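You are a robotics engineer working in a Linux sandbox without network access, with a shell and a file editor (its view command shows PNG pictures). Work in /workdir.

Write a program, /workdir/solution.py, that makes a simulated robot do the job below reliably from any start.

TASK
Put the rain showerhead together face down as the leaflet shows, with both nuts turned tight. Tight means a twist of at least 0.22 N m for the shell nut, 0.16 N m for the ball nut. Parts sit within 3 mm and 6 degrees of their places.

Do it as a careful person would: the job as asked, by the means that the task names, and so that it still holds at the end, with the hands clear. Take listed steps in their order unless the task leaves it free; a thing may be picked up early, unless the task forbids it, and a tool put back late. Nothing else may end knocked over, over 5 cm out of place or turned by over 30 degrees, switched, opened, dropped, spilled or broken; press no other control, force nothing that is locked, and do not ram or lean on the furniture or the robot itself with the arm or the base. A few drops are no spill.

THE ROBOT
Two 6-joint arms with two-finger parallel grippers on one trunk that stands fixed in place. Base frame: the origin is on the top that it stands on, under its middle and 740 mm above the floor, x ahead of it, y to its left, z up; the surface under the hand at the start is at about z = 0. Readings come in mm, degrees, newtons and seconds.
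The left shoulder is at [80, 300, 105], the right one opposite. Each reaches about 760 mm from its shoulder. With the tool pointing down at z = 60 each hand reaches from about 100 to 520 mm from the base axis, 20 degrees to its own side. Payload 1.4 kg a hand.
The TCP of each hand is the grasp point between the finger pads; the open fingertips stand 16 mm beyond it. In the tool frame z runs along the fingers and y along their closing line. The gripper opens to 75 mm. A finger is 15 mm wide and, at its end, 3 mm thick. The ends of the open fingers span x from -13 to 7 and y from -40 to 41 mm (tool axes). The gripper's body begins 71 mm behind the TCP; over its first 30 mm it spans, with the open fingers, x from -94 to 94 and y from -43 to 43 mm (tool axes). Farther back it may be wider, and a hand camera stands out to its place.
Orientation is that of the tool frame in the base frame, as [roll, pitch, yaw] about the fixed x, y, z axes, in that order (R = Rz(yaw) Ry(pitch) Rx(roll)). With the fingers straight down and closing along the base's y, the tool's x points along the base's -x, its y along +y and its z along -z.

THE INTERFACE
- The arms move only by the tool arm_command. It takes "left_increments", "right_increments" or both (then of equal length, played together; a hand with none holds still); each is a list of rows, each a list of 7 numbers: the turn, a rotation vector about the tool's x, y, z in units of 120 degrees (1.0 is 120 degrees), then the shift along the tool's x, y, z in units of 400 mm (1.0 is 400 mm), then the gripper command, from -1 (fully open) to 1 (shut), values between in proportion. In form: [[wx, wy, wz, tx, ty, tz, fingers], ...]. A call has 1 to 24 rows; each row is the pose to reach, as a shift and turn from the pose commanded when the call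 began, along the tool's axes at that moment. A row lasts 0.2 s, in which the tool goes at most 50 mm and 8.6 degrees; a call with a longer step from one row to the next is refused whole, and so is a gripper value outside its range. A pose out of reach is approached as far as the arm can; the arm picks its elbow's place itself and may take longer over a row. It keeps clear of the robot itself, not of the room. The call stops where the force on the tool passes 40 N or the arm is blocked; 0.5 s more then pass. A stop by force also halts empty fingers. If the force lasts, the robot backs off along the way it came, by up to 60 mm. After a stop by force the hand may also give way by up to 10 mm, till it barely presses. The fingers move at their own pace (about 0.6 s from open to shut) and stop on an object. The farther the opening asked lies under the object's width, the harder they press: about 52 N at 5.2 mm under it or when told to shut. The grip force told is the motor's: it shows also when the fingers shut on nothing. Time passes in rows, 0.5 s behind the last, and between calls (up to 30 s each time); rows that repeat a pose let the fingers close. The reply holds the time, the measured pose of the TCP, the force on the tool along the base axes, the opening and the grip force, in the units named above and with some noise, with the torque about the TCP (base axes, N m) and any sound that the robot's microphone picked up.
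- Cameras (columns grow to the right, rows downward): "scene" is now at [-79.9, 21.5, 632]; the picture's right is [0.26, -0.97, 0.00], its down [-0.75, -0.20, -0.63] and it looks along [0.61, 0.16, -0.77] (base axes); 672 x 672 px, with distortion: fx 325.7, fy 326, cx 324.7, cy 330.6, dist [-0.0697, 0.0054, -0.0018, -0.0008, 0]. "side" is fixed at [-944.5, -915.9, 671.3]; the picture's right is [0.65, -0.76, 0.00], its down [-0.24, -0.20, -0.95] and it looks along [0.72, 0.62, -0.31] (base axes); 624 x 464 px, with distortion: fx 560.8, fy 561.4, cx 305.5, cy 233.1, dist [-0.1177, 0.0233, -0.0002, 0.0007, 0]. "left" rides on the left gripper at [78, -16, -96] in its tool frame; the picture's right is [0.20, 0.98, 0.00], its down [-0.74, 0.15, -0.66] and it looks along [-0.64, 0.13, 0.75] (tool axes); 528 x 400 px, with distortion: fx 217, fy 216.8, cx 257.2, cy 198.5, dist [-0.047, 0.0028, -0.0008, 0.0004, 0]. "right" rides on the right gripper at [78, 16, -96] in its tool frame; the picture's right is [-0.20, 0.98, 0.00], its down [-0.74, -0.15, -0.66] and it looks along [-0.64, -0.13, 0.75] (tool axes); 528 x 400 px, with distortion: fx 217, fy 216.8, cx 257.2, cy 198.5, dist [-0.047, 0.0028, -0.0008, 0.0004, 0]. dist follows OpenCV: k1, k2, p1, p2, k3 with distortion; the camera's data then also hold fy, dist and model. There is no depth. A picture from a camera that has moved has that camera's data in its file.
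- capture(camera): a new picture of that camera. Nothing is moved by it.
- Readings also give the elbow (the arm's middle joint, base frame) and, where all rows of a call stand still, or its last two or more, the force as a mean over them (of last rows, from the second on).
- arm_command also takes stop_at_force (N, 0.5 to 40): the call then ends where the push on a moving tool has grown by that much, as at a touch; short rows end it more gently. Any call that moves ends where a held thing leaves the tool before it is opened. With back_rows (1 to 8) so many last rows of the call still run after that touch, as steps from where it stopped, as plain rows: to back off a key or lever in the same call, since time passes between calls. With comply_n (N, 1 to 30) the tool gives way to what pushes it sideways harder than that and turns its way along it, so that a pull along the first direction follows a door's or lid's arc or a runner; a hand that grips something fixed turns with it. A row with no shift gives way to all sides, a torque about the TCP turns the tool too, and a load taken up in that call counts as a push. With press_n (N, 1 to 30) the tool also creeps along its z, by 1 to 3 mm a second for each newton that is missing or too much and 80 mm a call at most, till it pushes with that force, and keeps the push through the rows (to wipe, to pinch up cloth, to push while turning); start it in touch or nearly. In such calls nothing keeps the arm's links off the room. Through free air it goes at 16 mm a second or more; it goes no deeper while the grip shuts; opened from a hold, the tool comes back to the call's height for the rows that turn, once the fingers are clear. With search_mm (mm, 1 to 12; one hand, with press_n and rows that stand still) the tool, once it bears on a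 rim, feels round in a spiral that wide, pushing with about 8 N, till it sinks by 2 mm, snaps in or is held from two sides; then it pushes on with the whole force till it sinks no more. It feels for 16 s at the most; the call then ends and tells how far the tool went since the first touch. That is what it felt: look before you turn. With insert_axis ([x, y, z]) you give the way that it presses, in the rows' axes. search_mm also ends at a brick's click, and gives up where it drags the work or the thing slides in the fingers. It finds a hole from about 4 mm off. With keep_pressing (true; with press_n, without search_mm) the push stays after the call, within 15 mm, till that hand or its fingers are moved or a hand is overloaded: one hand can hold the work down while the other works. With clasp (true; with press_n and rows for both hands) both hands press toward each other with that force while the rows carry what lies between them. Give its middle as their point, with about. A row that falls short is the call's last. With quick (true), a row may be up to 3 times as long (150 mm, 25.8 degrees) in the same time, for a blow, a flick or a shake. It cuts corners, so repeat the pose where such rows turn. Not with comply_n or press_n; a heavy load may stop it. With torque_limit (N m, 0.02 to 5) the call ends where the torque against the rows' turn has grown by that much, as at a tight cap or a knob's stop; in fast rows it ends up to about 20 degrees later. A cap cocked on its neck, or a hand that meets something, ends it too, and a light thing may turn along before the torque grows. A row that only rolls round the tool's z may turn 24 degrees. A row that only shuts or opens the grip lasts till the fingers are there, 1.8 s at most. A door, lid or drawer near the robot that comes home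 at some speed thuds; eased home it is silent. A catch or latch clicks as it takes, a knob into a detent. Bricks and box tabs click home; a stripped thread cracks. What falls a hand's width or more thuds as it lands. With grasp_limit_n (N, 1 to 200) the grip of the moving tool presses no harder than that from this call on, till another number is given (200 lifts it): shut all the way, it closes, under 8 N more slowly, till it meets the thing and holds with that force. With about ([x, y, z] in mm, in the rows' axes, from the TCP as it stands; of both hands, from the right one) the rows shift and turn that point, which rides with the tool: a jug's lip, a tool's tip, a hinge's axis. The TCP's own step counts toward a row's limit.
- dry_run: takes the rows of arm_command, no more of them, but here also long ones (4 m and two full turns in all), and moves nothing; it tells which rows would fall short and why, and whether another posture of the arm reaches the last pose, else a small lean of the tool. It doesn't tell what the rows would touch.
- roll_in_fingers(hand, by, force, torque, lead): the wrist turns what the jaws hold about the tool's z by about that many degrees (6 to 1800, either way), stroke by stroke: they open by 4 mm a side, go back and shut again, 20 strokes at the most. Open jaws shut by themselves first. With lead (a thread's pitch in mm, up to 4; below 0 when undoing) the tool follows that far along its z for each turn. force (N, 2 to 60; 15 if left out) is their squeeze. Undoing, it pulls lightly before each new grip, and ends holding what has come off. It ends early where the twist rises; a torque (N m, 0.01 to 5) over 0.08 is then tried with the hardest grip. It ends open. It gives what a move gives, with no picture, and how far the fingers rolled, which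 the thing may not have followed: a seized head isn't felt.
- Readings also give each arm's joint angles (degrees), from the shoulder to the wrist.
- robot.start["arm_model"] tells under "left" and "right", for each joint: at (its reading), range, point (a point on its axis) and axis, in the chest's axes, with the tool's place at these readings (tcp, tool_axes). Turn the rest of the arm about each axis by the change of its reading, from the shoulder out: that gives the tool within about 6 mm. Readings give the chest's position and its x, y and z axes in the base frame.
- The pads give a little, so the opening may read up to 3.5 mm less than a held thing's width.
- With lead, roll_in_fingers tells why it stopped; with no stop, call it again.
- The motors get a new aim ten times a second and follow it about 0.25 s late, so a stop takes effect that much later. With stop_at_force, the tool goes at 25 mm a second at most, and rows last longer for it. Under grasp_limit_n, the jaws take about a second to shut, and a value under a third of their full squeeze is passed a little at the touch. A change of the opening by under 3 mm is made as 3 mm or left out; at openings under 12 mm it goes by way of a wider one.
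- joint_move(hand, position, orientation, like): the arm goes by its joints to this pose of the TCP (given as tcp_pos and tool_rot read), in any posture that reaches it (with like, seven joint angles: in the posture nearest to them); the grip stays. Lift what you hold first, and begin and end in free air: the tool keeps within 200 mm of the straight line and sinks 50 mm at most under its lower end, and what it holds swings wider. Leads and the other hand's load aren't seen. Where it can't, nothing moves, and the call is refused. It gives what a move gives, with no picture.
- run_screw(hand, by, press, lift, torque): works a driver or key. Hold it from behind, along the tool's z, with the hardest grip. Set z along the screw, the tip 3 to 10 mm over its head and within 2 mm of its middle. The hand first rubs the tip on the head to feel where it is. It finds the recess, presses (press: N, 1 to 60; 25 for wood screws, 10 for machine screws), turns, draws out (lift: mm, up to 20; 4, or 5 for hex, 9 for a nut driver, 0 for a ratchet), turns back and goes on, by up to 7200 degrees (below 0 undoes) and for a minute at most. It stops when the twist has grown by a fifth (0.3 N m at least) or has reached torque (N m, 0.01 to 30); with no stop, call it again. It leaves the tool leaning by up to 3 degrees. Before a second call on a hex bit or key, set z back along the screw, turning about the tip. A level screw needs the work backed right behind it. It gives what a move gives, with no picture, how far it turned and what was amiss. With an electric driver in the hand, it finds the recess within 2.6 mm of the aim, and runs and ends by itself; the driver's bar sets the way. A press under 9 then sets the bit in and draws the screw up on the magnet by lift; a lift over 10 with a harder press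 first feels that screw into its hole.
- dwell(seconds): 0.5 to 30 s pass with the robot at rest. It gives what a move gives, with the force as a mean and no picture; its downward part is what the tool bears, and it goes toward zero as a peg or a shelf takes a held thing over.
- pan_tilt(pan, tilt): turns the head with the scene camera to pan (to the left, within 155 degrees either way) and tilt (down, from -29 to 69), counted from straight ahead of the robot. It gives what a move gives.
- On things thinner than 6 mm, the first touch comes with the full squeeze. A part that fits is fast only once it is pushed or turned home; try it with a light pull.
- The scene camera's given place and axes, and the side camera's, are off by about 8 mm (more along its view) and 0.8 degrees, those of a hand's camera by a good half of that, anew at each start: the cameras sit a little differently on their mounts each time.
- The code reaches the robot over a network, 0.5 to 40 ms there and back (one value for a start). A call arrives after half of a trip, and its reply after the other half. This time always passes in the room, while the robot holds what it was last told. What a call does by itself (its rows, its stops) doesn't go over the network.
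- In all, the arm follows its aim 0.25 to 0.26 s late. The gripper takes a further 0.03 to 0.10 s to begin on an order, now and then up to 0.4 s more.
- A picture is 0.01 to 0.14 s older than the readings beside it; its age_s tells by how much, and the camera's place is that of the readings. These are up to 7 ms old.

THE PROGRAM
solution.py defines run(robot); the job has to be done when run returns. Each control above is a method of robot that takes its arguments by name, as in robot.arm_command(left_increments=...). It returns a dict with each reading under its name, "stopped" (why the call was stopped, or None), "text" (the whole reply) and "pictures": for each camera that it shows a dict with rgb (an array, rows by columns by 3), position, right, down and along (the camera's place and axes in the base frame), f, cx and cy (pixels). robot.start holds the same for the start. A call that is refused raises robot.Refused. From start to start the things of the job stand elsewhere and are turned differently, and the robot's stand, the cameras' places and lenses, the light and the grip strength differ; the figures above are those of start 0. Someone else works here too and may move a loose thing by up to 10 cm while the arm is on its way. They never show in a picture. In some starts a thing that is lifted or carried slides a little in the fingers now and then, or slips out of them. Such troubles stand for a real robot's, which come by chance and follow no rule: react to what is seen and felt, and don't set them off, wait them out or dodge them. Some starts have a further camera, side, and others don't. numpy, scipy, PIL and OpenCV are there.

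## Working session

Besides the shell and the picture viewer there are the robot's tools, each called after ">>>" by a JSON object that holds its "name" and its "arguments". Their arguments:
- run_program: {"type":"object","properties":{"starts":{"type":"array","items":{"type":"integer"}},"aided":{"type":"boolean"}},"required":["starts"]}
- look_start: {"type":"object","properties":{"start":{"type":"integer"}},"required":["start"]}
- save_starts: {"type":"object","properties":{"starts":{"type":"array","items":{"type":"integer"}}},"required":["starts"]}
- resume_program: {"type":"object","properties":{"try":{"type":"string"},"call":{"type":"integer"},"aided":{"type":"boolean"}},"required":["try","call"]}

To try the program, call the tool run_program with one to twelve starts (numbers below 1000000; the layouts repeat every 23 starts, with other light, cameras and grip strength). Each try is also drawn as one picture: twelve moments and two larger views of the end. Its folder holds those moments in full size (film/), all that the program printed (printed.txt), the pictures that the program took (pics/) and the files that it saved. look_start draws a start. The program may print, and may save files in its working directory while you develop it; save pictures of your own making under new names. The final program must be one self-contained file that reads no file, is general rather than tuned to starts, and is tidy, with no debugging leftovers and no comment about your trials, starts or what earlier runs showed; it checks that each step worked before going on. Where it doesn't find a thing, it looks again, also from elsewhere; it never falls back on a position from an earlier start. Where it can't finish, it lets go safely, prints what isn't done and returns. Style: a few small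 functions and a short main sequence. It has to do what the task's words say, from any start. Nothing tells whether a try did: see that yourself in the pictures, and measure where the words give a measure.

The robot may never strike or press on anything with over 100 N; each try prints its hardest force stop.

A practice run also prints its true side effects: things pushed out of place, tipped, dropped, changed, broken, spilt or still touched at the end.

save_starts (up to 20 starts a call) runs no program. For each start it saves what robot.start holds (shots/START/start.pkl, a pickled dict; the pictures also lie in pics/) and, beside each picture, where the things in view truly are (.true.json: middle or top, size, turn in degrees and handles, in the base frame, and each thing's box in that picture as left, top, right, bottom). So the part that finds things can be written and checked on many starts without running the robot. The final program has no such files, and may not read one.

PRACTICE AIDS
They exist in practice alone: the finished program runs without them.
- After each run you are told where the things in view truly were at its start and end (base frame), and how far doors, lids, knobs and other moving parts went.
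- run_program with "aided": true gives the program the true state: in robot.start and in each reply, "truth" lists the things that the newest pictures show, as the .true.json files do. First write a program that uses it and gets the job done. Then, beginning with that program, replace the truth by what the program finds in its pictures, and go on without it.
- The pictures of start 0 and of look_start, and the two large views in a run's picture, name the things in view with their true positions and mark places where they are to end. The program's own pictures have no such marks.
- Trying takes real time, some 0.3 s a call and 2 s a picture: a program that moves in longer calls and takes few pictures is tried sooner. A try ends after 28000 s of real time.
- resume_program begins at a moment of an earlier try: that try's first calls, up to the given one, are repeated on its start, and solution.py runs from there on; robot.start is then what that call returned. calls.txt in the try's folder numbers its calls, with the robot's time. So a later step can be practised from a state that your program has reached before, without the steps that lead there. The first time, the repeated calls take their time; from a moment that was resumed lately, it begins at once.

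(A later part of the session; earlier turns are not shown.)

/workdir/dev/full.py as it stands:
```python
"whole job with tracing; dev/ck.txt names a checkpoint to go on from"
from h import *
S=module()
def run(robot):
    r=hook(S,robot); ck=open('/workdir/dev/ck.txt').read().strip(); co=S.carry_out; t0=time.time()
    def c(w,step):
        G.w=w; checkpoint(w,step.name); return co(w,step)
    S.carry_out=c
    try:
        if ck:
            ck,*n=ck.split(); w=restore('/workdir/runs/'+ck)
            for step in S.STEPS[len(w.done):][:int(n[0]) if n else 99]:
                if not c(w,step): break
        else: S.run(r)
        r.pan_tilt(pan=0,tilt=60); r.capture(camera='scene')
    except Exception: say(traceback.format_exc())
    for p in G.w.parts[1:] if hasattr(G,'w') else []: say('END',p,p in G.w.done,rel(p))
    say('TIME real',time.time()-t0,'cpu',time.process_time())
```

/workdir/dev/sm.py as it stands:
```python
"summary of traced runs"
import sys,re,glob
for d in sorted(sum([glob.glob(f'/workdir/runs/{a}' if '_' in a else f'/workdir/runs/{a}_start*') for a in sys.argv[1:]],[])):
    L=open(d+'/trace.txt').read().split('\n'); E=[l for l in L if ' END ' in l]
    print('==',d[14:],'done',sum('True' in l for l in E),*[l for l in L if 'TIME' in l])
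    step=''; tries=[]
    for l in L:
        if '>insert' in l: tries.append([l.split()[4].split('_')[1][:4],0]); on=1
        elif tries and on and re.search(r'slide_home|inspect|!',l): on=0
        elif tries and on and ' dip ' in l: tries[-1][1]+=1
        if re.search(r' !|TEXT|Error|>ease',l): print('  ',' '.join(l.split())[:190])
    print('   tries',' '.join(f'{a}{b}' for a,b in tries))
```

>>> {"name": "run_program", "arguments": {"starts": [6,8,9,10,11,12,15,16,19,21], "aided": true}}

```text
start 6: the program ran to its end; ended at 1216 s after 893 calls; force stops 0; side effects: none; picture: runs/045_start6/film.png
truly, at the start (base frame, mm): face plate middle [488.0, 188.0, 38.0], turned -99.0 degrees; nozzle pad middle [327.0, 4.0, 10.0], turned -144.0 degrees; nozzle pad middle [216.0, -334.0, 10.0], turned 85.0 degrees; nozzle pad middle [402.0, -297.0, 10.0], turned 170.0 degrees; nozzle pad middle [446.0, -128.0, 10.0], turned 64.0 degrees; nozzle pad middle [317.0, 157.0, 10.0], turned -137.0 degrees; nozzle pad middle [551.0, 44.0, 10.0], turned 4.0 degrees; jet ring middle [199.0, 54.0, 4.0], turned 114.0 degrees; spreader disc middle [304.0, 400.0, 7.0], turned 87.0 degrees; stem seal middle [228.0, -230.0, 4.0], turned -77.0 degrees; back shell middle [589.0, 484.0, 17.0], turned 158.0 degrees; flow limiter middle [287.0, -83.0, 6.0], turned -168.0 degrees; ball seat middle [275.0, -158.0, 5.0], turned -74.0 degrees; ball joint middle [323.0, 250.0, 20.0], turned -70.0 degrees; inlet strainer middle [151.0, 593.0, 8.0], turned -164.0 degrees; shell nut middle [197.0, 220.0, 5.0], turned 1.0 degrees
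truly, at the end (base frame, mm): face plate middle [230.0, 15.0, 38.0], turned -67.0 degrees; nozzle pad middle [250.0, -31.0, 13.0], turned -68.0 degrees; nozzle pad middle [201.0, -24.0, 13.0], turned -127.0 degrees; nozzle pad middle [211.0, 60.0, 13.0], turned 113.0 degrees; nozzle pad middle [181.0, 21.0, 13.0], turned 173.0 degrees; nozzle pad middle [279.0, 9.0, 13.0], turned -7.0 degrees; nozzle pad middle [259.0, 54.0, 13.0], turned 53.0 degrees; jet ring middle [231.0, 15.0, 7.0], turned -177.0 degrees; spreader disc middle [230.0, 14.0, 19.0], turned 53.0 degrees; stem seal middle [231.0, 14.0, 30.0], turned 52.0 degrees; back shell middle [231.0, 14.0, 31.0], turned 151.0 degrees; flow limiter middle [231.0, 14.0, 74.0], turned -54.0 degrees; ball seat middle [231.0, 14.0, 81.0], turned 93.0 degrees; ball joint middle [231.0, 14.0, 101.0], turned 10.0 degrees; inlet strainer middle [231.0, 15.0, 121.0], turned 55.0 degrees; shell nut middle [230.0, 15.0, 54.0], turned -2.0 degrees
jet ring: the flow limiter is not where it was
ball nut: the ball nut is not at its place

start 8: the program ran to its end; ended at 1267 s after 931 calls; force stops 0; side effects: none; picture: runs/045_start8/film.png
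truly, at the start (base frame, mm): face plate middle [370.0, 185.0, 38.0], turned -96.0 degrees; nozzle pad middle [248.0, -21.0, 10.0], turned 93.0 degrees; nozzle pad middle [241.0, 261.0, 10.0], turned -156.0 degrees; nozzle pad middle [426.0, -158.0, 10.0], turned -75.0 degrees; nozzle pad middle [155.0, 145.0, 10.0], turned 177.0 degrees; nozzle pad middle [361.0, -59.0, 10.0], turned -141.0 degrees; nozzle pad middle [360.0, 35.0, 10.0], turned 147.0 degrees; jet ring middle [502.0, 316.0, 4.0], turned 112.0 degrees; spreader disc middle [189.0, 438.0, 7.0], turned -177.0 degrees; stem seal middle [483.0, -26.0, 4.0], turned 132.0 degrees; back shell middle [420.0, 508.0, 17.0], turned -12.0 degrees; flow limiter middle [457.0, 71.0, 6.0], turned -36.0 degrees; ball seat middle [170.0, 56.0, 5.0], turned 117.0 degrees; ball joint middle [343.0, 379.0, 20.0], turned 114.0 degrees; inlet strainer middle [306.0, 340.0, 8.0], turned 82.0 degrees; shell nut middle [503.0, 167.0, 5.0], turned 110.0 degrees
truly, at the end (base frame, mm): face plate middle [230.0, 15.0, 38.0], turned 51.0 degrees; nozzle pad middle [199.0, -23.0, 13.0], turned -129.0 degrees; nozzle pad middle [181.0, 22.0, 13.0], turned 172.0 degrees; nozzle pad middle [213.0, 62.0, 13.0], turned 111.0 degrees; nozzle pad middle [280.0, 6.0, 13.0], turned -9.0 degrees; nozzle pad middle [262.0, 54.0, 13.0], turned 51.0 degrees; nozzle pad middle [248.0, -32.0, 13.0], turned -71.0 degrees; jet ring middle [230.0, 15.0, 7.0], turned -120.0 degrees; spreader disc middle [230.0, 15.0, 19.0], turned -129.0 degrees; stem seal middle [230.0, 15.0, 30.0], turned -15.0 degrees; back shell middle [230.0, 14.0, 31.0], turned 82.0 degrees; flow limiter middle [231.0, 14.0, 74.0], turned -164.0 degrees; ball seat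 middle [230.0, 15.0, 81.0], turned 12.0 degrees; ball joint middle [230.0, 15.0, 101.0], turned -51.0 degrees; inlet strainer middle [230.0, 16.0, 121.0], turned 19.0 degrees; shell nut middle [230.0, 15.0, 54.0], turned -119.0 degrees
stem seal: the right arm stopped: stopped in row 4 (right hand): the held thing left the tool; the commanded pose is now the measured one

start 9: the program ran to its end; ended at 1178 s after 834 calls; force stops 0; side effects: none; picture: runs/045_start9/film.png
truly, at the start (base frame, mm): face plate middle [316.0, 131.0, 38.0], turned 82.0 degrees; nozzle pad middle [520.0, -157.0, 10.0], turned -108.0 degrees; nozzle pad middle [289.0, 315.0, 10.0], turned 136.0 degrees; nozzle pad middle [331.0, -51.0, 10.0], turned -105.0 degrees; nozzle pad middle [489.0, 78.0, 10.0], turned 94.0 degrees; nozzle pad middle [340.0, -165.0, 10.0], turned -17.0 degrees; nozzle pad middle [359.0, -262.0, 10.0], turned 93.0 degrees; jet ring middle [112.0, -66.0, 4.0], turned -8.0 degrees; spreader disc middle [325.0, 480.0, 7.0], turned 21.0 degrees; stem seal middle [212.0, -20.0, 4.0], turned 73.0 degrees; back shell middle [594.0, 569.0, 17.0], turned 177.0 degrees; flow limiter middle [212.0, -226.0, 6.0], turned 104.0 degrees; ball seat middle [389.0, 9.0, 5.0], turned 137.0 degrees; ball joint middle [539.0, 143.0, 20.0], turned 138.0 degrees; inlet strainer middle [432.0, 140.0, 8.0], turned 37.0 degrees; shell nut middle [447.0, 243.0, 5.0], turned -87.0 degrees
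truly, at the end (base frame, mm): face plate middle [231.0, 22.0, 38.0], turned -120.0 degrees; nozzle pad middle [281.0, 24.0, 13.0], turned 0.0 degrees; nozzle pad middle [206.0, 64.0, 13.0], turned 121.0 degrees; nozzle pad middle [256.0, 66.0, 13.0], turned 60.0 degrees; nozzle pad middle [207.0, -20.0, 13.0], turned -120.0 degrees; nozzle pad middle [255.0, -20.0, 13.0], turned -60.0 degrees; jet ring middle [230.0, 22.0, 7.0], turned 154.0 degrees; spreader disc middle [231.0, 23.0, 19.0], turned 120.0 degrees; stem seal middle [231.0, 22.0, 30.0], turned -84.0 degrees; back shell middle [230.0, 23.0, 31.0], turned -82.0 degrees; ball seat middle [231.0, 22.0, 81.0], turned 39.0 degrees; ball joint middle [231.0, 23.0, 101.0], turned -18.0 degrees; inlet strainer middle [231.0, 23.0, 121.0], turned 5.0 degrees; shell nut middle [231.0, 22.0, 54.0], turned 25.0 degrees; ball nut middle [231.0, 22.0, 83.0], turned 130.0 degrees

start 10: the program ran to its end; ended at 1383 s after 1200 calls; force stops 0; side effects: none; picture: runs/045_start10/film.png
truly, at the start (base frame, mm): face plate middle [270.0, 83.0, 38.0], turned -101.0 degrees; nozzle pad middle [469.0, -135.0, 10.0], turned -162.0 degrees; nozzle pad middle [210.0, -76.0, 10.0], turned -56.0 degrees; nozzle pad middle [376.0, -112.0, 10.0], turned 17.0 degrees; nozzle pad middle [441.0, -311.0, 10.0], turned 65.0 degrees; nozzle pad middle [585.0, -163.0, 10.0], turned -4.0 degrees; nozzle pad middle [491.0, -227.0, 10.0], turned 80.0 degrees; jet ring middle [275.0, -257.0, 4.0], turned 105.0 degrees; spreader disc middle [228.0, 372.0, 7.0], turned 129.0 degrees; stem seal middle [559.0, 181.0, 4.0], turned 60.0 degrees; back shell middle [640.0, 456.0, 17.0], turned 91.0 degrees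; flow limiter middle [576.0, -306.0, 6.0], turned -93.0 degrees; ball seat middle [567.0, 59.0, 5.0], turned -47.0 degrees; ball joint middle [464.0, 18.0, 20.0], turned 110.0 degrees; inlet strainer middle [391.0, 97.0, 8.0], turned 125.0 degrees; shell nut middle [473.0, 158.0, 5.0], turned 24.0 degrees
truly, at the end (base frame, mm): face plate middle [233.0, 0.0, 38.0], turned -120.0 degrees; nozzle pad middle [207.0, -43.0, 13.0], turned -120.0 degrees; nozzle pad middle [282.0, 0.0, 13.0], turned 0.0 degrees; nozzle pad middle [257.0, 42.0, 13.0], turned 60.0 degrees; nozzle pad middle [208.0, 42.0, 13.0], turned 120.0 degrees; nozzle pad middle [257.0, -43.0, 13.0], turned -59.0 degrees; nozzle pad middle [183.0, -1.0, 13.0], turned 180.0 degrees; jet ring middle [233.0, 0.0, 7.0], turned 170.0 degrees; spreader disc middle [233.0, 0.0, 19.0], turned 0.0 degrees; stem seal middle [231.0, 0.0, 75.0], turned 20.0 degrees; back shell middle [640.0, 456.0, 17.0], turned 91.0 degrees; flow limiter middle [576.0, -306.0, 6.0], turned -93.0 degrees; ball seat middle [567.0, 59.0, 5.0], turned -47.0 degrees; ball joint middle [464.0, 18.0, 20.0], turned 110.0 degrees; inlet strainer middle [391.0, 97.0, 8.0], turned 125.0 degrees; shell nut middle [473.0, 158.0, 5.0], turned 24.0 degrees
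stem seal: the stem seal is not at its place
stem seal: the stem seal is nowhere to be seen
stem seal: the stem seal is nowhere to be seen
stem seal: the stem seal is nowhere to be seen
stem seal: the stem seal is nowhere to be seen
stem seal: the stem seal is nowhere to be seen
stem seal: the stem seal is nowhere to be seen
Not fitted: stem seal, back shell, shell nut, flow limiter, ball seat, ball joint, ball nut, inlet strainer

start 11: the program ran to its end; ended at 1304 s after 995 calls; force stops 0; side effects: none; picture: runs/045_start11/film.png
truly, at the start (base frame, mm): face plate middle [327.0, -167.0, 38.0], turned 9.0 degrees; nozzle pad middle [516.0, -254.0, 10.0], turned -161.0 degrees; nozzle pad middle [226.0, -382.0, 10.0], turned -5.0 degrees; nozzle pad middle [538.0, -583.0, 10.0], turned -90.0 degrees; nozzle pad middle [459.0, -387.0, 10.0], turned -168.0 degrees; nozzle pad middle [379.0, -310.0, 10.0], turned 89.0 degrees; nozzle pad middle [302.0, -578.0, 10.0], turned -83.0 degrees; jet ring middle [322.0, -476.0, 4.0], turned 6.0 degrees; spreader disc middle [140.0, -115.0, 7.0], turned -87.0 degrees; stem seal middle [437.0, -504.0, 4.0], turned -3.0 degrees; back shell middle [472.0, 200.0, 17.0], turned -68.0 degrees; flow limiter middle [544.0, -165.0, 6.0], turned -157.0 degrees; ball seat middle [529.0, -333.0, 5.0], turned -50.0 degrees; ball joint middle [463.0, -87.0, 20.0], turned 4.0 degrees; inlet strainer middle [191.0, 296.0, 8.0], turned 55.0 degrees; shell nut middle [361.0, 21.0, 5.0], turned 168.0 degrees
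truly, at the end (base frame, mm): face plate middle [235.0, 2.0, 38.0], turned -136.0 degrees; nozzle pad middle [224.0, 51.0, 13.0], turned 103.0 degrees; nozzle pad middle [282.0, -11.0, 13.0], turned -17.0 degrees; nozzle pad middle [199.0, -31.0, 13.0], turned -136.0 degrees; nozzle pad middle [270.0, 37.0, 13.0], turned 44.0 degrees; nozzle pad middle [246.0, -45.0, 13.0], turned -76.0 degrees; nozzle pad middle [188.0, 17.0, 13.0], turned 163.0 degrees; jet ring middle [234.0, 2.0, 7.0], turned -71.0 degrees; spreader disc middle [234.0, 2.0, 19.0], turned 104.0 degrees; stem seal middle [235.0, 3.0, 30.0], turned -100.0 degrees; back shell middle [235.0, 2.0, 31.0], turned 56.0 degrees; flow limiter middle [234.0, 2.0, 74.0], turned 147.0 degrees; ball seat middle [235.0, 2.0, 81.0], turned -88.0 degrees; ball joint middle [234.0, 3.0, 101.0], turned -71.0 degrees; inlet strainer middle [235.0, 3.0, 121.0], turned -160.0 degrees; shell nut middle [235.0, 2.0, 54.0], turned -34.0 degrees
flow limiter: the flow limiter would not go in

start 12: the program ran to its end; ended at 1095 s after 779 calls; force stops 0; side effects: none; picture: runs/045_start12/film.png
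truly, at the start (base frame, mm): face plate middle [191.0, 31.0, 38.0], turned 91.0 degrees; nozzle pad middle [259.0, -164.0, 10.0], turned -128.0 degrees; nozzle pad middle [432.0, -319.0, 10.0], turned 112.0 degrees; nozzle pad middle [410.0, 121.0, 10.0], turned 48.0 degrees; nozzle pad middle [264.0, 221.0, 10.0], turned -16.0 degrees; nozzle pad middle [483.0, -136.0, 10.0], turned 69.0 degrees; nozzle pad middle [449.0, -12.0, 10.0], turned 151.0 degrees; jet ring middle [501.0, 297.0, 4.0], turned -59.0 degrees; spreader disc middle [344.0, 409.0, 7.0], turned 101.0 degrees; stem seal middle [520.0, 60.0, 4.0], turned -93.0 degrees; back shell middle [549.0, 572.0, 17.0], turned 1.0 degrees; flow limiter middle [521.0, -30.0, 6.0], turned 154.0 degrees; ball seat middle [124.0, -195.0, 5.0], turned 72.0 degrees; ball joint middle [512.0, 184.0, 20.0], turned 57.0 degrees; inlet strainer middle [398.0, 665.0, 8.0], turned 43.0 degrees; shell nut middle [479.0, 406.0, 5.0], turned 109.0 degrees
truly, at the end (base frame, mm): face plate middle [241.0, 9.0, 38.0], turned -93.0 degrees; nozzle pad middle [244.0, 59.0, 13.0], turned 87.0 degrees; nozzle pad middle [199.0, 37.0, 13.0], turned 147.0 degrees; nozzle pad middle [239.0, -41.0, 13.0], turned -92.0 degrees; nozzle pad middle [197.0, -14.0, 13.0], turned -154.0 degrees; nozzle pad middle [282.0, -19.0, 13.0], turned -33.0 degrees; jet ring middle [240.0, 9.0, 7.0], turned 70.0 degrees; spreader disc middle [241.0, 8.0, 19.0], turned -153.0 degrees; stem seal middle [241.0, 8.0, 30.0], turned 58.0 degrees; back shell middle [240.0, 9.0, 31.0], turned 88.0 degrees; ball seat middle [241.0, 8.0, 81.0], turned -3.0 degrees; ball joint middle [241.0, 8.0, 101.0], turned -98.0 degrees; inlet strainer middle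 [241.0, 8.0, 121.0], turned -72.0 degrees; shell nut middle [241.0, 9.0, 54.0], turned -156.0 degrees; ball nut middle [241.0, 9.0, 83.0], turned -50.0 degrees

start 15: the program ran to its end; ended at 180 s after 137 calls; force stops 0; side effects: none; picture: runs/045_start15/film.png
truly, at the start (base frame, mm): face plate middle [327.0, 81.0, 38.0], turned -2.0 degrees; nozzle pad middle [433.0, 256.0, 10.0], turned -163.0 degrees; nozzle pad middle [312.0, -149.0, 10.0], turned 77.0 degrees; nozzle pad middle [274.0, -61.0, 10.0], turned -16.0 degrees; nozzle pad middle [88.0, 95.0, 10.0], turned 70.0 degrees; nozzle pad middle [127.0, -186.0, 10.0], turned -97.0 degrees; nozzle pad middle [464.0, -261.0, 10.0], turned 22.0 degrees; jet ring middle [543.0, 179.0, 4.0], turned 107.0 degrees; spreader disc middle [252.0, 379.0, 7.0], turned -49.0 degrees; stem seal middle [566.0, -182.0, 4.0], turned 99.0 degrees; back shell middle [528.0, 552.0, 17.0], turned 41.0 degrees; flow limiter middle [470.0, 33.0, 6.0], turned -48.0 degrees; ball seat middle [488.0, -60.0, 5.0], turned -54.0 degrees; ball joint middle [609.0, 273.0, 20.0], turned 122.0 degrees; inlet strainer middle [393.0, 378.0, 8.0], turned 55.0 degrees; shell nut middle [591.0, 353.0, 5.0], turned 39.0 degrees
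truly, at the end (base frame, mm): face plate middle [232.0, -2.0, 38.0], turned -20.0 degrees; nozzle pad middle [433.0, 256.0, 10.0], turned -163.0 degrees; nozzle pad middle [312.0, -149.0, 10.0], turned 77.0 degrees; nozzle pad middle [336.0, -279.0, 10.0], turned -60.0 degrees; nozzle pad middle [88.0, 95.0, 10.0], turned 70.0 degrees; nozzle pad middle [127.0, -186.0, 10.0], turned -97.0 degrees; nozzle pad middle [464.0, -261.0, 10.0], turned 22.0 degrees; jet ring middle [231.0, -1.0, 7.0], turned 67.0 degrees; spreader disc middle [252.0, 379.0, 7.0], turned -49.0 degrees; stem seal middle [566.0, -182.0, 4.0], turned 99.0 degrees; back shell middle [528.0, 552.0, 17.0], turned 41.0 degrees; flow limiter middle [470.0, 33.0, 6.0], turned -48.0 degrees; ball seat middle [488.0, -60.0, 5.0], turned -54.0 degrees; ball joint middle [609.0, 273.0, 20.0], turned 122.0 degrees; inlet strainer middle [393.0, 378.0, 8.0], turned 55.0 degrees; shell nut middle [591.0, 353.0, 5.0], turned 39.0 degrees
jet ring: the jet ring does not sit right
jet ring: the jet ring does not sit right
jet ring: the jet ring does not sit right
jet ring: the jet ring does not sit right
jet ring: the jet ring does not sit right
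jet ring: the jet ring does not sit right
jet ring: the jet ring does not sit right
Not fitted: jet ring, nozzle pad, nozzle pad, nozzle pad, nozzle pad, nozzle pad, nozzle pad, spreader disc, stem seal, back shell, shell nut, flow limiter, ball seat, ball joint, ball nut, inlet strainer

start 16: the program ran to its end; ended at 218 s after 163 calls; force stops 0; side effects: none; picture: runs/045_start16/film.png
truly, at the start (base frame, mm): face plate middle [441.0, 211.0, 38.0], turned 47.0 degrees; nozzle pad middle [391.0, -45.0, 10.0], turned 157.0 degrees; nozzle pad middle [126.0, -39.0, 10.0], turned -145.0 degrees; nozzle pad middle [274.0, -23.0, 10.0], turned 145.0 degrees; nozzle pad middle [568.0, 116.0, 10.0], turned 36.0 degrees; nozzle pad middle [232.0, 114.0, 10.0], turned 97.0 degrees; nozzle pad middle [241.0, -133.0, 10.0], turned -152.0 degrees; jet ring middle [335.0, 72.0, 4.0], turned 81.0 degrees; spreader disc middle [281.0, 395.0, 7.0], turned -117.0 degrees; stem seal middle [458.0, -72.0, 4.0], turned 124.0 degrees; back shell middle [681.0, 452.0, 17.0], turned -123.0 degrees; flow limiter middle [377.0, -129.0, 6.0], turned -6.0 degrees; ball seat middle [184.0, -194.0, 5.0], turned -174.0 degrees; ball joint middle [609.0, 216.0, 20.0], turned -154.0 degrees; inlet strainer middle [499.0, 360.0, 8.0], turned -30.0 degrees; shell nut middle [270.0, 242.0, 5.0], turned 84.0 degrees
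truly, at the end (base frame, mm): face plate middle [225.0, 4.0, 38.0], turned 0.0 degrees; nozzle pad middle [391.0, -45.0, 10.0], turned 157.0 degrees; nozzle pad middle [326.0, -230.0, 10.0], turned 142.0 degrees; nozzle pad middle [81.0, -99.0, 10.0], turned 161.0 degrees; nozzle pad middle [568.0, 116.0, 10.0], turned 36.0 degrees; nozzle pad middle [87.0, 104.0, 10.0], turned 81.0 degrees; nozzle pad middle [241.0, -133.0, 10.0], turned -152.0 degrees; jet ring middle [224.0, 4.0, 7.0], turned 64.0 degrees; spreader disc middle [281.0, 395.0, 7.0], turned -117.0 degrees; stem seal middle [458.0, -72.0, 4.0], turned 124.0 degrees; back shell middle [681.0, 452.0, 17.0], turned -123.0 degrees; flow limiter middle [377.0, -129.0, 6.0], turned -6.0 degrees; ball seat middle [184.0, -194.0, 5.0], turned -174.0 degrees; ball joint middle [609.0, 216.0, 20.0], turned -154.0 degrees; inlet strainer middle [499.0, 360.0, 8.0], turned -30.0 degrees; shell nut middle [270.0, 242.0, 5.0], turned 84.0 degrees
jet ring: the jet ring does not sit right
jet ring: the jet ring does not sit right
jet ring: the jet ring does not sit right
jet ring: the jet ring does not sit right
jet ring: the jet ring does not sit right
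jet ring: the jet ring does not sit right
jet ring: the jet ring does not sit right
Not fitted: jet ring, nozzle pad, nozzle pad, nozzle pad, nozzle pad, nozzle pad, nozzle pad, spreader disc, stem seal, back shell, shell nut, flow limiter, ball seat, ball joint, ball nut, inlet strainer

start 19: the program ran to its end; ended at 1257 s after 912 calls; force stops 0; side effects: none; picture: runs/045_start19/film.png
truly, at the start (base frame, mm): face plate middle [536.0, 242.0, 38.0], turned 54.0 degrees; nozzle pad middle [438.0, 357.0, 10.0], turned 43.0 degrees; nozzle pad middle [391.0, 175.0, 10.0], turned -131.0 degrees; nozzle pad middle [149.0, -79.0, 10.0], turned -75.0 degrees; nozzle pad middle [342.0, 105.0, 10.0], turned -18.0 degrees; nozzle pad middle [78.0, 155.0, 10.0], turned -87.0 degrees; nozzle pad middle [391.0, -211.0, 10.0], turned -15.0 degrees; jet ring middle [473.0, 101.0, 4.0], turned -58.0 degrees; spreader disc middle [224.0, 473.0, 7.0], turned 141.0 degrees; stem seal middle [404.0, 19.0, 4.0], turned -9.0 degrees; back shell middle [740.0, 480.0, 17.0], turned -79.0 degrees; flow limiter middle [371.0, -77.0, 6.0], turned -68.0 degrees; ball seat middle [275.0, -27.0, 5.0], turned 80.0 degrees; ball joint middle [604.0, 118.0, 20.0], turned 39.0 degrees; inlet strainer middle [386.0, 319.0, 8.0], turned -6.0 degrees; shell nut middle [689.0, 328.0, 5.0], turned 68.0 degrees
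truly, at the end (base frame, mm): face plate middle [227.0, 12.0, 38.0], turned 171.0 degrees; nozzle pad middle [179.0, 19.0, 13.0], turned 170.0 degrees; nozzle pad middle [244.0, -35.0, 13.0], turned -68.0 degrees; nozzle pad middle [259.0, 50.0, 13.0], turned 50.0 degrees; nozzle pad middle [209.0, 57.0, 13.0], turned 111.0 degrees; nozzle pad middle [276.0, 3.0, 13.0], turned -10.0 degrees; nozzle pad middle [196.0, -26.0, 13.0], turned -130.0 degrees; jet ring middle [227.0, 11.0, 7.0], turned 73.0 degrees; spreader disc middle [227.0, 11.0, 19.0], turned -130.0 degrees; stem seal middle [227.0, 11.0, 30.0], turned 148.0 degrees; back shell middle [227.0, 12.0, 31.0], turned 40.0 degrees; flow limiter middle [227.0, 12.0, 74.0], turned -149.0 degrees; ball seat middle [227.0, 12.0, 81.0], turned -1.0 degrees; ball joint middle [227.0, 12.0, 101.0], turned -114.0 degrees; inlet strainer middle [227.0, 12.0, 121.0], turned -82.0 degrees; shell nut middle [227.0, 12.0, 54.0], turned 157.0 degrees

start 21: the program ran to its end; ended at 229 s after 177 calls; force stops 0; side effects: none; picture: runs/045_start21/film.png
truly, at the start (base frame, mm): face plate middle [464.0, 213.0, 38.0], turned -134.0 degrees; nozzle pad middle [275.0, 6.0, 10.0], turned -15.0 degrees; nozzle pad middle [325.0, 320.0, 10.0], turned 148.0 degrees; nozzle pad middle [167.0, 43.0, 10.0], turned -96.0 degrees; nozzle pad middle [544.0, 90.0, 10.0], turned -12.0 degrees; nozzle pad middle [278.0, -283.0, 10.0], turned -30.0 degrees; nozzle pad middle [246.0, -101.0, 10.0], turned 61.0 degrees; jet ring middle [269.0, 230.0, 4.0], turned 31.0 degrees; spreader disc middle [372.0, 502.0, 7.0], turned -31.0 degrees; stem seal middle [132.0, -66.0, 4.0], turned 5.0 degrees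; back shell middle [808.0, 344.0, 17.0], turned -10.0 degrees; flow limiter middle [43.0, 95.0, 6.0], turned 128.0 degrees; ball seat middle [349.0, -82.0, 5.0], turned -147.0 degrees; ball joint middle [641.0, 496.0, 20.0], turned -157.0 degrees; inlet strainer middle [540.0, 704.0, 8.0], turned 156.0 degrees; shell nut middle [430.0, 6.0, 5.0], turned -134.0 degrees
truly, at the end (base frame, mm): face plate middle [225.0, -1.0, 38.0], turned 180.0 degrees; nozzle pad middle [241.0, 415.0, 10.0], turned 60.0 degrees; nozzle pad middle [325.0, 320.0, 10.0], turned 148.0 degrees; nozzle pad middle [358.0, -189.0, 10.0], turned -141.0 degrees; nozzle pad middle [544.0, 90.0, 10.0], turned -12.0 degrees; nozzle pad middle [278.0, -283.0, 10.0], turned -30.0 degrees; nozzle pad middle [218.0, -175.0, 10.0], turned 39.0 degrees; jet ring middle [224.0, -1.0, 7.0], turned 0.0 degrees; spreader disc middle [372.0, 502.0, 7.0], turned -31.0 degrees; stem seal middle [132.0, -66.0, 4.0], turned 5.0 degrees; back shell middle [808.0, 344.0, 17.0], turned -10.0 degrees; flow limiter middle [43.0, 95.0, 6.0], turned 128.0 degrees; ball seat middle [349.0, -82.0, 5.0], turned -147.0 degrees; ball joint middle [641.0, 496.0, 20.0], turned -157.0 degrees; inlet strainer middle [540.0, 704.0, 8.0], turned 156.0 degrees; shell nut middle [430.0, 6.0, 5.0], turned -134.0 degrees
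jet ring: the jet ring does not sit right
jet ring: the jet ring does not sit right
jet ring: the jet ring does not sit right
jet ring: the jet ring does not sit right
jet ring: the jet ring does not sit right
jet ring: the jet ring does not sit right
jet ring: the jet ring does not sit right
Not fitted: jet ring, nozzle pad, nozzle pad, nozzle pad, nozzle pad, nozzle pad, nozzle pad, spreader disc, stem seal, back shell, shell nut, flow limiter, ball seat, ball joint, ball nut, inlet strainer
```

```bash
cd /workdir && cp -r src bak/src_045; python dev/sm.py 045 | cut -c1-130 | grep -v "TEXT stopped in row"; sort -n /tmp/mem.txt | tail -1
```

```text
== 045_start10 done 8 1200 1381 TIME real 1289.62 cpu 99.96
   473 594 !find_in_place Trouble('the stem seal is not at its place')
   490 616 !find_in_place Trouble('the stem seal is not at its place')
   596 732 !fit Trouble('the stem seal is nowhere to be seen')
   610 745 !find_in_place Trouble('the stem seal is not at its place')
   716 862 !fit Trouble('the stem seal is nowhere to be seen')
   730 875 !find_in_place Trouble('the stem seal is not at its place')
   836 991 !fit Trouble('the stem seal is nowhere to be seen')
   850 1004 !find_in_place Trouble('the stem seal is not at its place')
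   956 1120 !fit Trouble('the stem seal is nowhere to be seen')
   970 1133 !find_in_place Trouble('the stem seal is not at its place')
   1076 1250 !fit Trouble('the stem seal is nowhere to be seen')
   1090 1263 !find_in_place Trouble('the stem seal is not at its place')
   1196 1379 !fit Trouble('the stem seal is nowhere to be seen')
   tries ring1 pad1 pad1 pad1 pad1 pad1 pad1 disc1 seal5
== 045_start11 done 16  995 1303 TIME real 1982.27 cpu 71.79
   726 936 !insert Trouble('the flow limiter would not go in')
   tries ring1 pad1 pad1 pad1 pad1 pad1 pad1 disc1 seal1 shel1 nut1 limi8 limi1 seat1 join1 nut1 stra1
== 045_start12 done 16  779 1093 TIME real 1723.52 cpu 61.00
   tries ring1 pad1 pad1 pad1 pad1 pad1 pad1 disc1 seal1 shel1 nut1 limi1 seat1 join1 nut1 stra1
== 045_start15 done 0  137  179 TIME real 172.86 cpu 14.66
   118 157 !fit Trouble('the jet ring does not sit right')
   123 168 !fit Trouble('the jet ring does not sit right')
   125 170 !fit Trouble('the jet ring does not sit right')
   127 172 !fit Trouble('the jet ring does not sit right')
   129 173 !fit Trouble('the jet ring does not sit right')
   131 175 !fit Trouble('the jet ring does not sit right')
   133 177 !fit Trouble('the jet ring does not sit right')
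   tries ring1
== 045_start16 done 0  163  217 TIME real 205.62 cpu 15.07
   144 194 !fit Trouble('the jet ring does not sit right')
   149 206 !fit Trouble('the jet ring does not sit right')
   151 208 !fit Trouble('the jet ring does not sit right')
   153 209 !fit Trouble('the jet ring does not sit right')
   155 211 !fit Trouble('the jet ring does not sit right')
   157 213 !fit Trouble('the jet ring does not sit right')
   159 215 !fit Trouble('the jet ring does not sit right')
   tries ring1
== 045_start19 done 16  912 1256 TIME real 1819.61 cpu 65.78
   tries ring1 pad1 pad1 pad1 pad1 pad1 pad1 disc1 seal1 shel1 nut1 limi1 seat1 join1 nut1 stra1
== 045_start21 done 0  177  228 TIME real 209.78 cpu 15.05
   158 205 !fit Trouble('the jet ring does not sit right')
   163 217 !fit Trouble('the jet ring does not sit right')
   165 219 !fit Trouble('the jet ring does not sit right')
   167 221 !fit Trouble('the jet ring does not sit right')
   169 223 !fit Trouble('the jet ring does not sit right')
   171 224 !fit Trouble('the jet ring does not sit right')
   173 226 !fit Trouble('the jet ring does not sit right')
   tries ring1
== 045_start6 done 16  893 1214 TIME real 1769.16 cpu 69.60
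   84 120 !take_hold Trouble('the flow limiter is not where it was')
   821 1112 !find_in_place Trouble('the ball nut is not at its place')
   tries ring1 pad1 pad1 pad1 pad1 pad1 pad1 disc1 seal1 shel1 nut1 limi1 seat1 join1 nut1 stra1
== 045_start8 done 16  931 1266 TIME real 1848.04 cpu 68.72
   406 513 !fit Trouble('the right arm stopped: stopped in row 4 (right hand): the held thing left the tool; the commanded pose is
   tries ring1 pad1 pad1 pad1 pad1 pad1 pad1 disc1 seal1 shel1 nut1 limi1 seat1 join1 nut1 stra1
== 045_start9 done 16  834 1176 TIME real 1727.47 cpu 67.31
   tries ring1 pad1 pad1 pad1 pad1 pad1 pad1 disc1 seal1 shel1 nut1 limi1 seat1 join1 nut1 stra1
1868
```

```bash
cd /workdir && ls bak
grep -h "find_in_place jet" runs/04[45]_*/trace.txt | sed 's/  */ /g; s/find_in_place jet_ring jet_ring = None .0.//' | cut -c1-70; ls runs/045_*/dump*
```

```text
src_041
src_044
src_045
 110 150  (0.62,0.72,0.89) TRUE r 0.0 z [3.0, 12.0] y80 t0 plate [229.
 154 204  (0.67,-0.97,2.59) TRUE r 1.4 z [3.0, 12.0] y-110 t0 plate [2
 164 207  (1.30,0.11,3.55) TRUE r 0.0 z [3.0, 12.0] y134 t0 plate [227
 146 204  (0.99,-0.63,2.48) TRUE r 1.0 z [3.0, 12.0] y-142 t0 plate [2
 125 167  (0.57,0.23,0.29) TRUE r 0.0 z [3.0, 12.0] y-172 t0 plate [23
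 175 229  (0.57,-1.05,1.79) TRUE r 0.0 z [3.0, 12.0] y-117 t0 plate [2
 108 144  (0.79,-0.80,3.07) TRUE r 1.0 z [3.0, 12.0] y170 t0 plate [23
 143 182  (0.74,-0.63,3.77) TRUE r 1.0 z [3.0, 12.0] y105 t0 plate [22
 93 120  (0.60,0.32,0.09) TRUE r 1.0 z [3.0, 12.0] y-117 t0 plate [229
 118 157  (2.49,3.81,1.58) TRUE r 1.4 z [3.0, 12.0] y67 t0 plate [232.
 144 194  (2.77,1.31,2.02) TRUE r 1.0 z [3.0, 12.0] y64 t0 plate [225.
 145 192  (0.60,0.20,0.22) TRUE r 0.0 z [3.0, 12.0] y-98 t0 plate [223
 158 205  (2.51,-2.07,3.45) TRUE r 0.0 z [28.0, 47.0] y-1 t10 plate [2
 150 201  (0.91,-0.71,2.67) TRUE r 1.0 z [3.0, 12.0] y110 t0 plate [22
 157 204  (0.46,0.10,0.34) TRUE r 1.0 z [3.0, 12.0] y49 t0 plate [228.
 131 186  (0.44,-0.72,3.26) TRUE r 0.0 z [3.0, 12.0] y-26 t0 plate [23
runs/045_start10/dump_1090.pkl
runs/045_start10/dump_473.pkl
runs/045_start10/dump_490.pkl
runs/045_start10/dump_610.pkl
runs/045_start10/dump_730.pkl
runs/045_start10/dump_850.pkl
runs/045_start10/dump_970.pkl
runs/045_start6/dump_821.pkl
runs/045_start6/dump_84.pkl
```

```bash
cd /workdir && python dev/see.py 045_start15 117:jet 118:jet size=330 n=2 pad=1.8 && cp m1.png /tmp/a.png && python dev/see.py 045_start16 143:jet 144:jet size=330 n=2 pad=1.8 && python -c "
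import cv2,numpy as np
cv2.imwrite('/workdir/m1.png',np.hstack([cv2.imread('/tmp/a.png'),cv2.imread('/workdir/m1.png')]))"; dev/T 045_15 116 118 150
```

```text
 117 157 look L faplat:0.77/1
 118 157 look R faplat:0.70/0
 118 157 look L jering:0.78/17
 118 157 look R #jering:0.82/36
 118 157 find_in_place jet_ring jet_ring [0] (2.49,3.81,1.58) TRUE r 1.4 z [3.0, 12.0] y67 t0 plate [232.0, -2.0] y-20
 118 157 !fit Trouble('the jet ring does not sit right')
 118 157 >recover . jet_ring
```

View /workdir/m1.png

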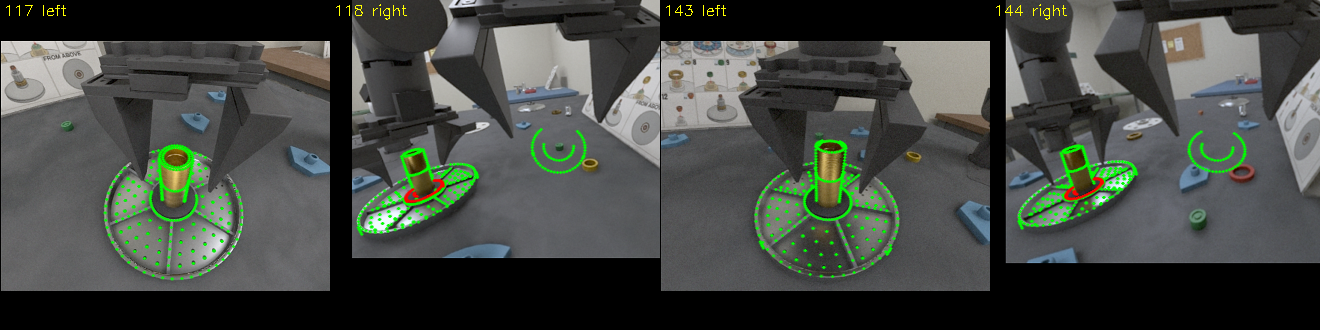

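```bash
cd /workdir && wc -l src/*.py dev/*.py && cat solution.py
```

```text
   146 src/a_geometry.py
   201 src/b_shapes.py
   131 src/c_vision.py
   179 src/d_world.py
   299 src/e_arm.py
   173 src/f_survey.py
   264 src/g_handling.py
   397 src/h_assembly.py
    78 dev/base.py
    65 dev/cal1.py
    36 dev/cal2.py
    15 dev/cal3.py
    25 dev/cal4.py
    69 dev/collect.py
    17 dev/crops.py
    30 dev/d1.py
     8 dev/d2.py
    11 dev/d3.py
    22 dev/dots.py
     5 dev/ed.py
    62 dev/fake.py
    25 dev/fine.py
    26 dev/fr2.py
    15 dev/fr3.py
    14 dev/frp.py
    18 dev/full.py
    46 dev/geo.py
   131 dev/h.py
    37 dev/kin.py
    24 dev/lays.py
    20 dev/lead.py
    53 dev/mot.py
    11 dev/mounts.py
    25 dev/moved.py
    11 dev/mv.py
    26 dev/obs.py
    16 dev/ov.py
    26 dev/plan.py
    21 dev/plot.py
    16 dev/probe2.py
    44 dev/rec.py
    28 dev/see.py
    29 dev/selfc.py
    12 dev/sm.py
    17 dev/spin.py
    18 dev/sq.py
    10 dev/sv.py
    14 dev/tex.py
    13 dev/tilt.py
    13 dev/tops.py
    14 dev/tops2.py
    15 dev/v1.py
    26 dev/ws.py
    35 dev/x1.py
    16 dev/x2.py
    32 dev/x3.py
    29 dev/x4.py
    19 dev/x5.py
  3178 total
import sys; sys.path.insert(0,'/workdir/dev')
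from full import run
```

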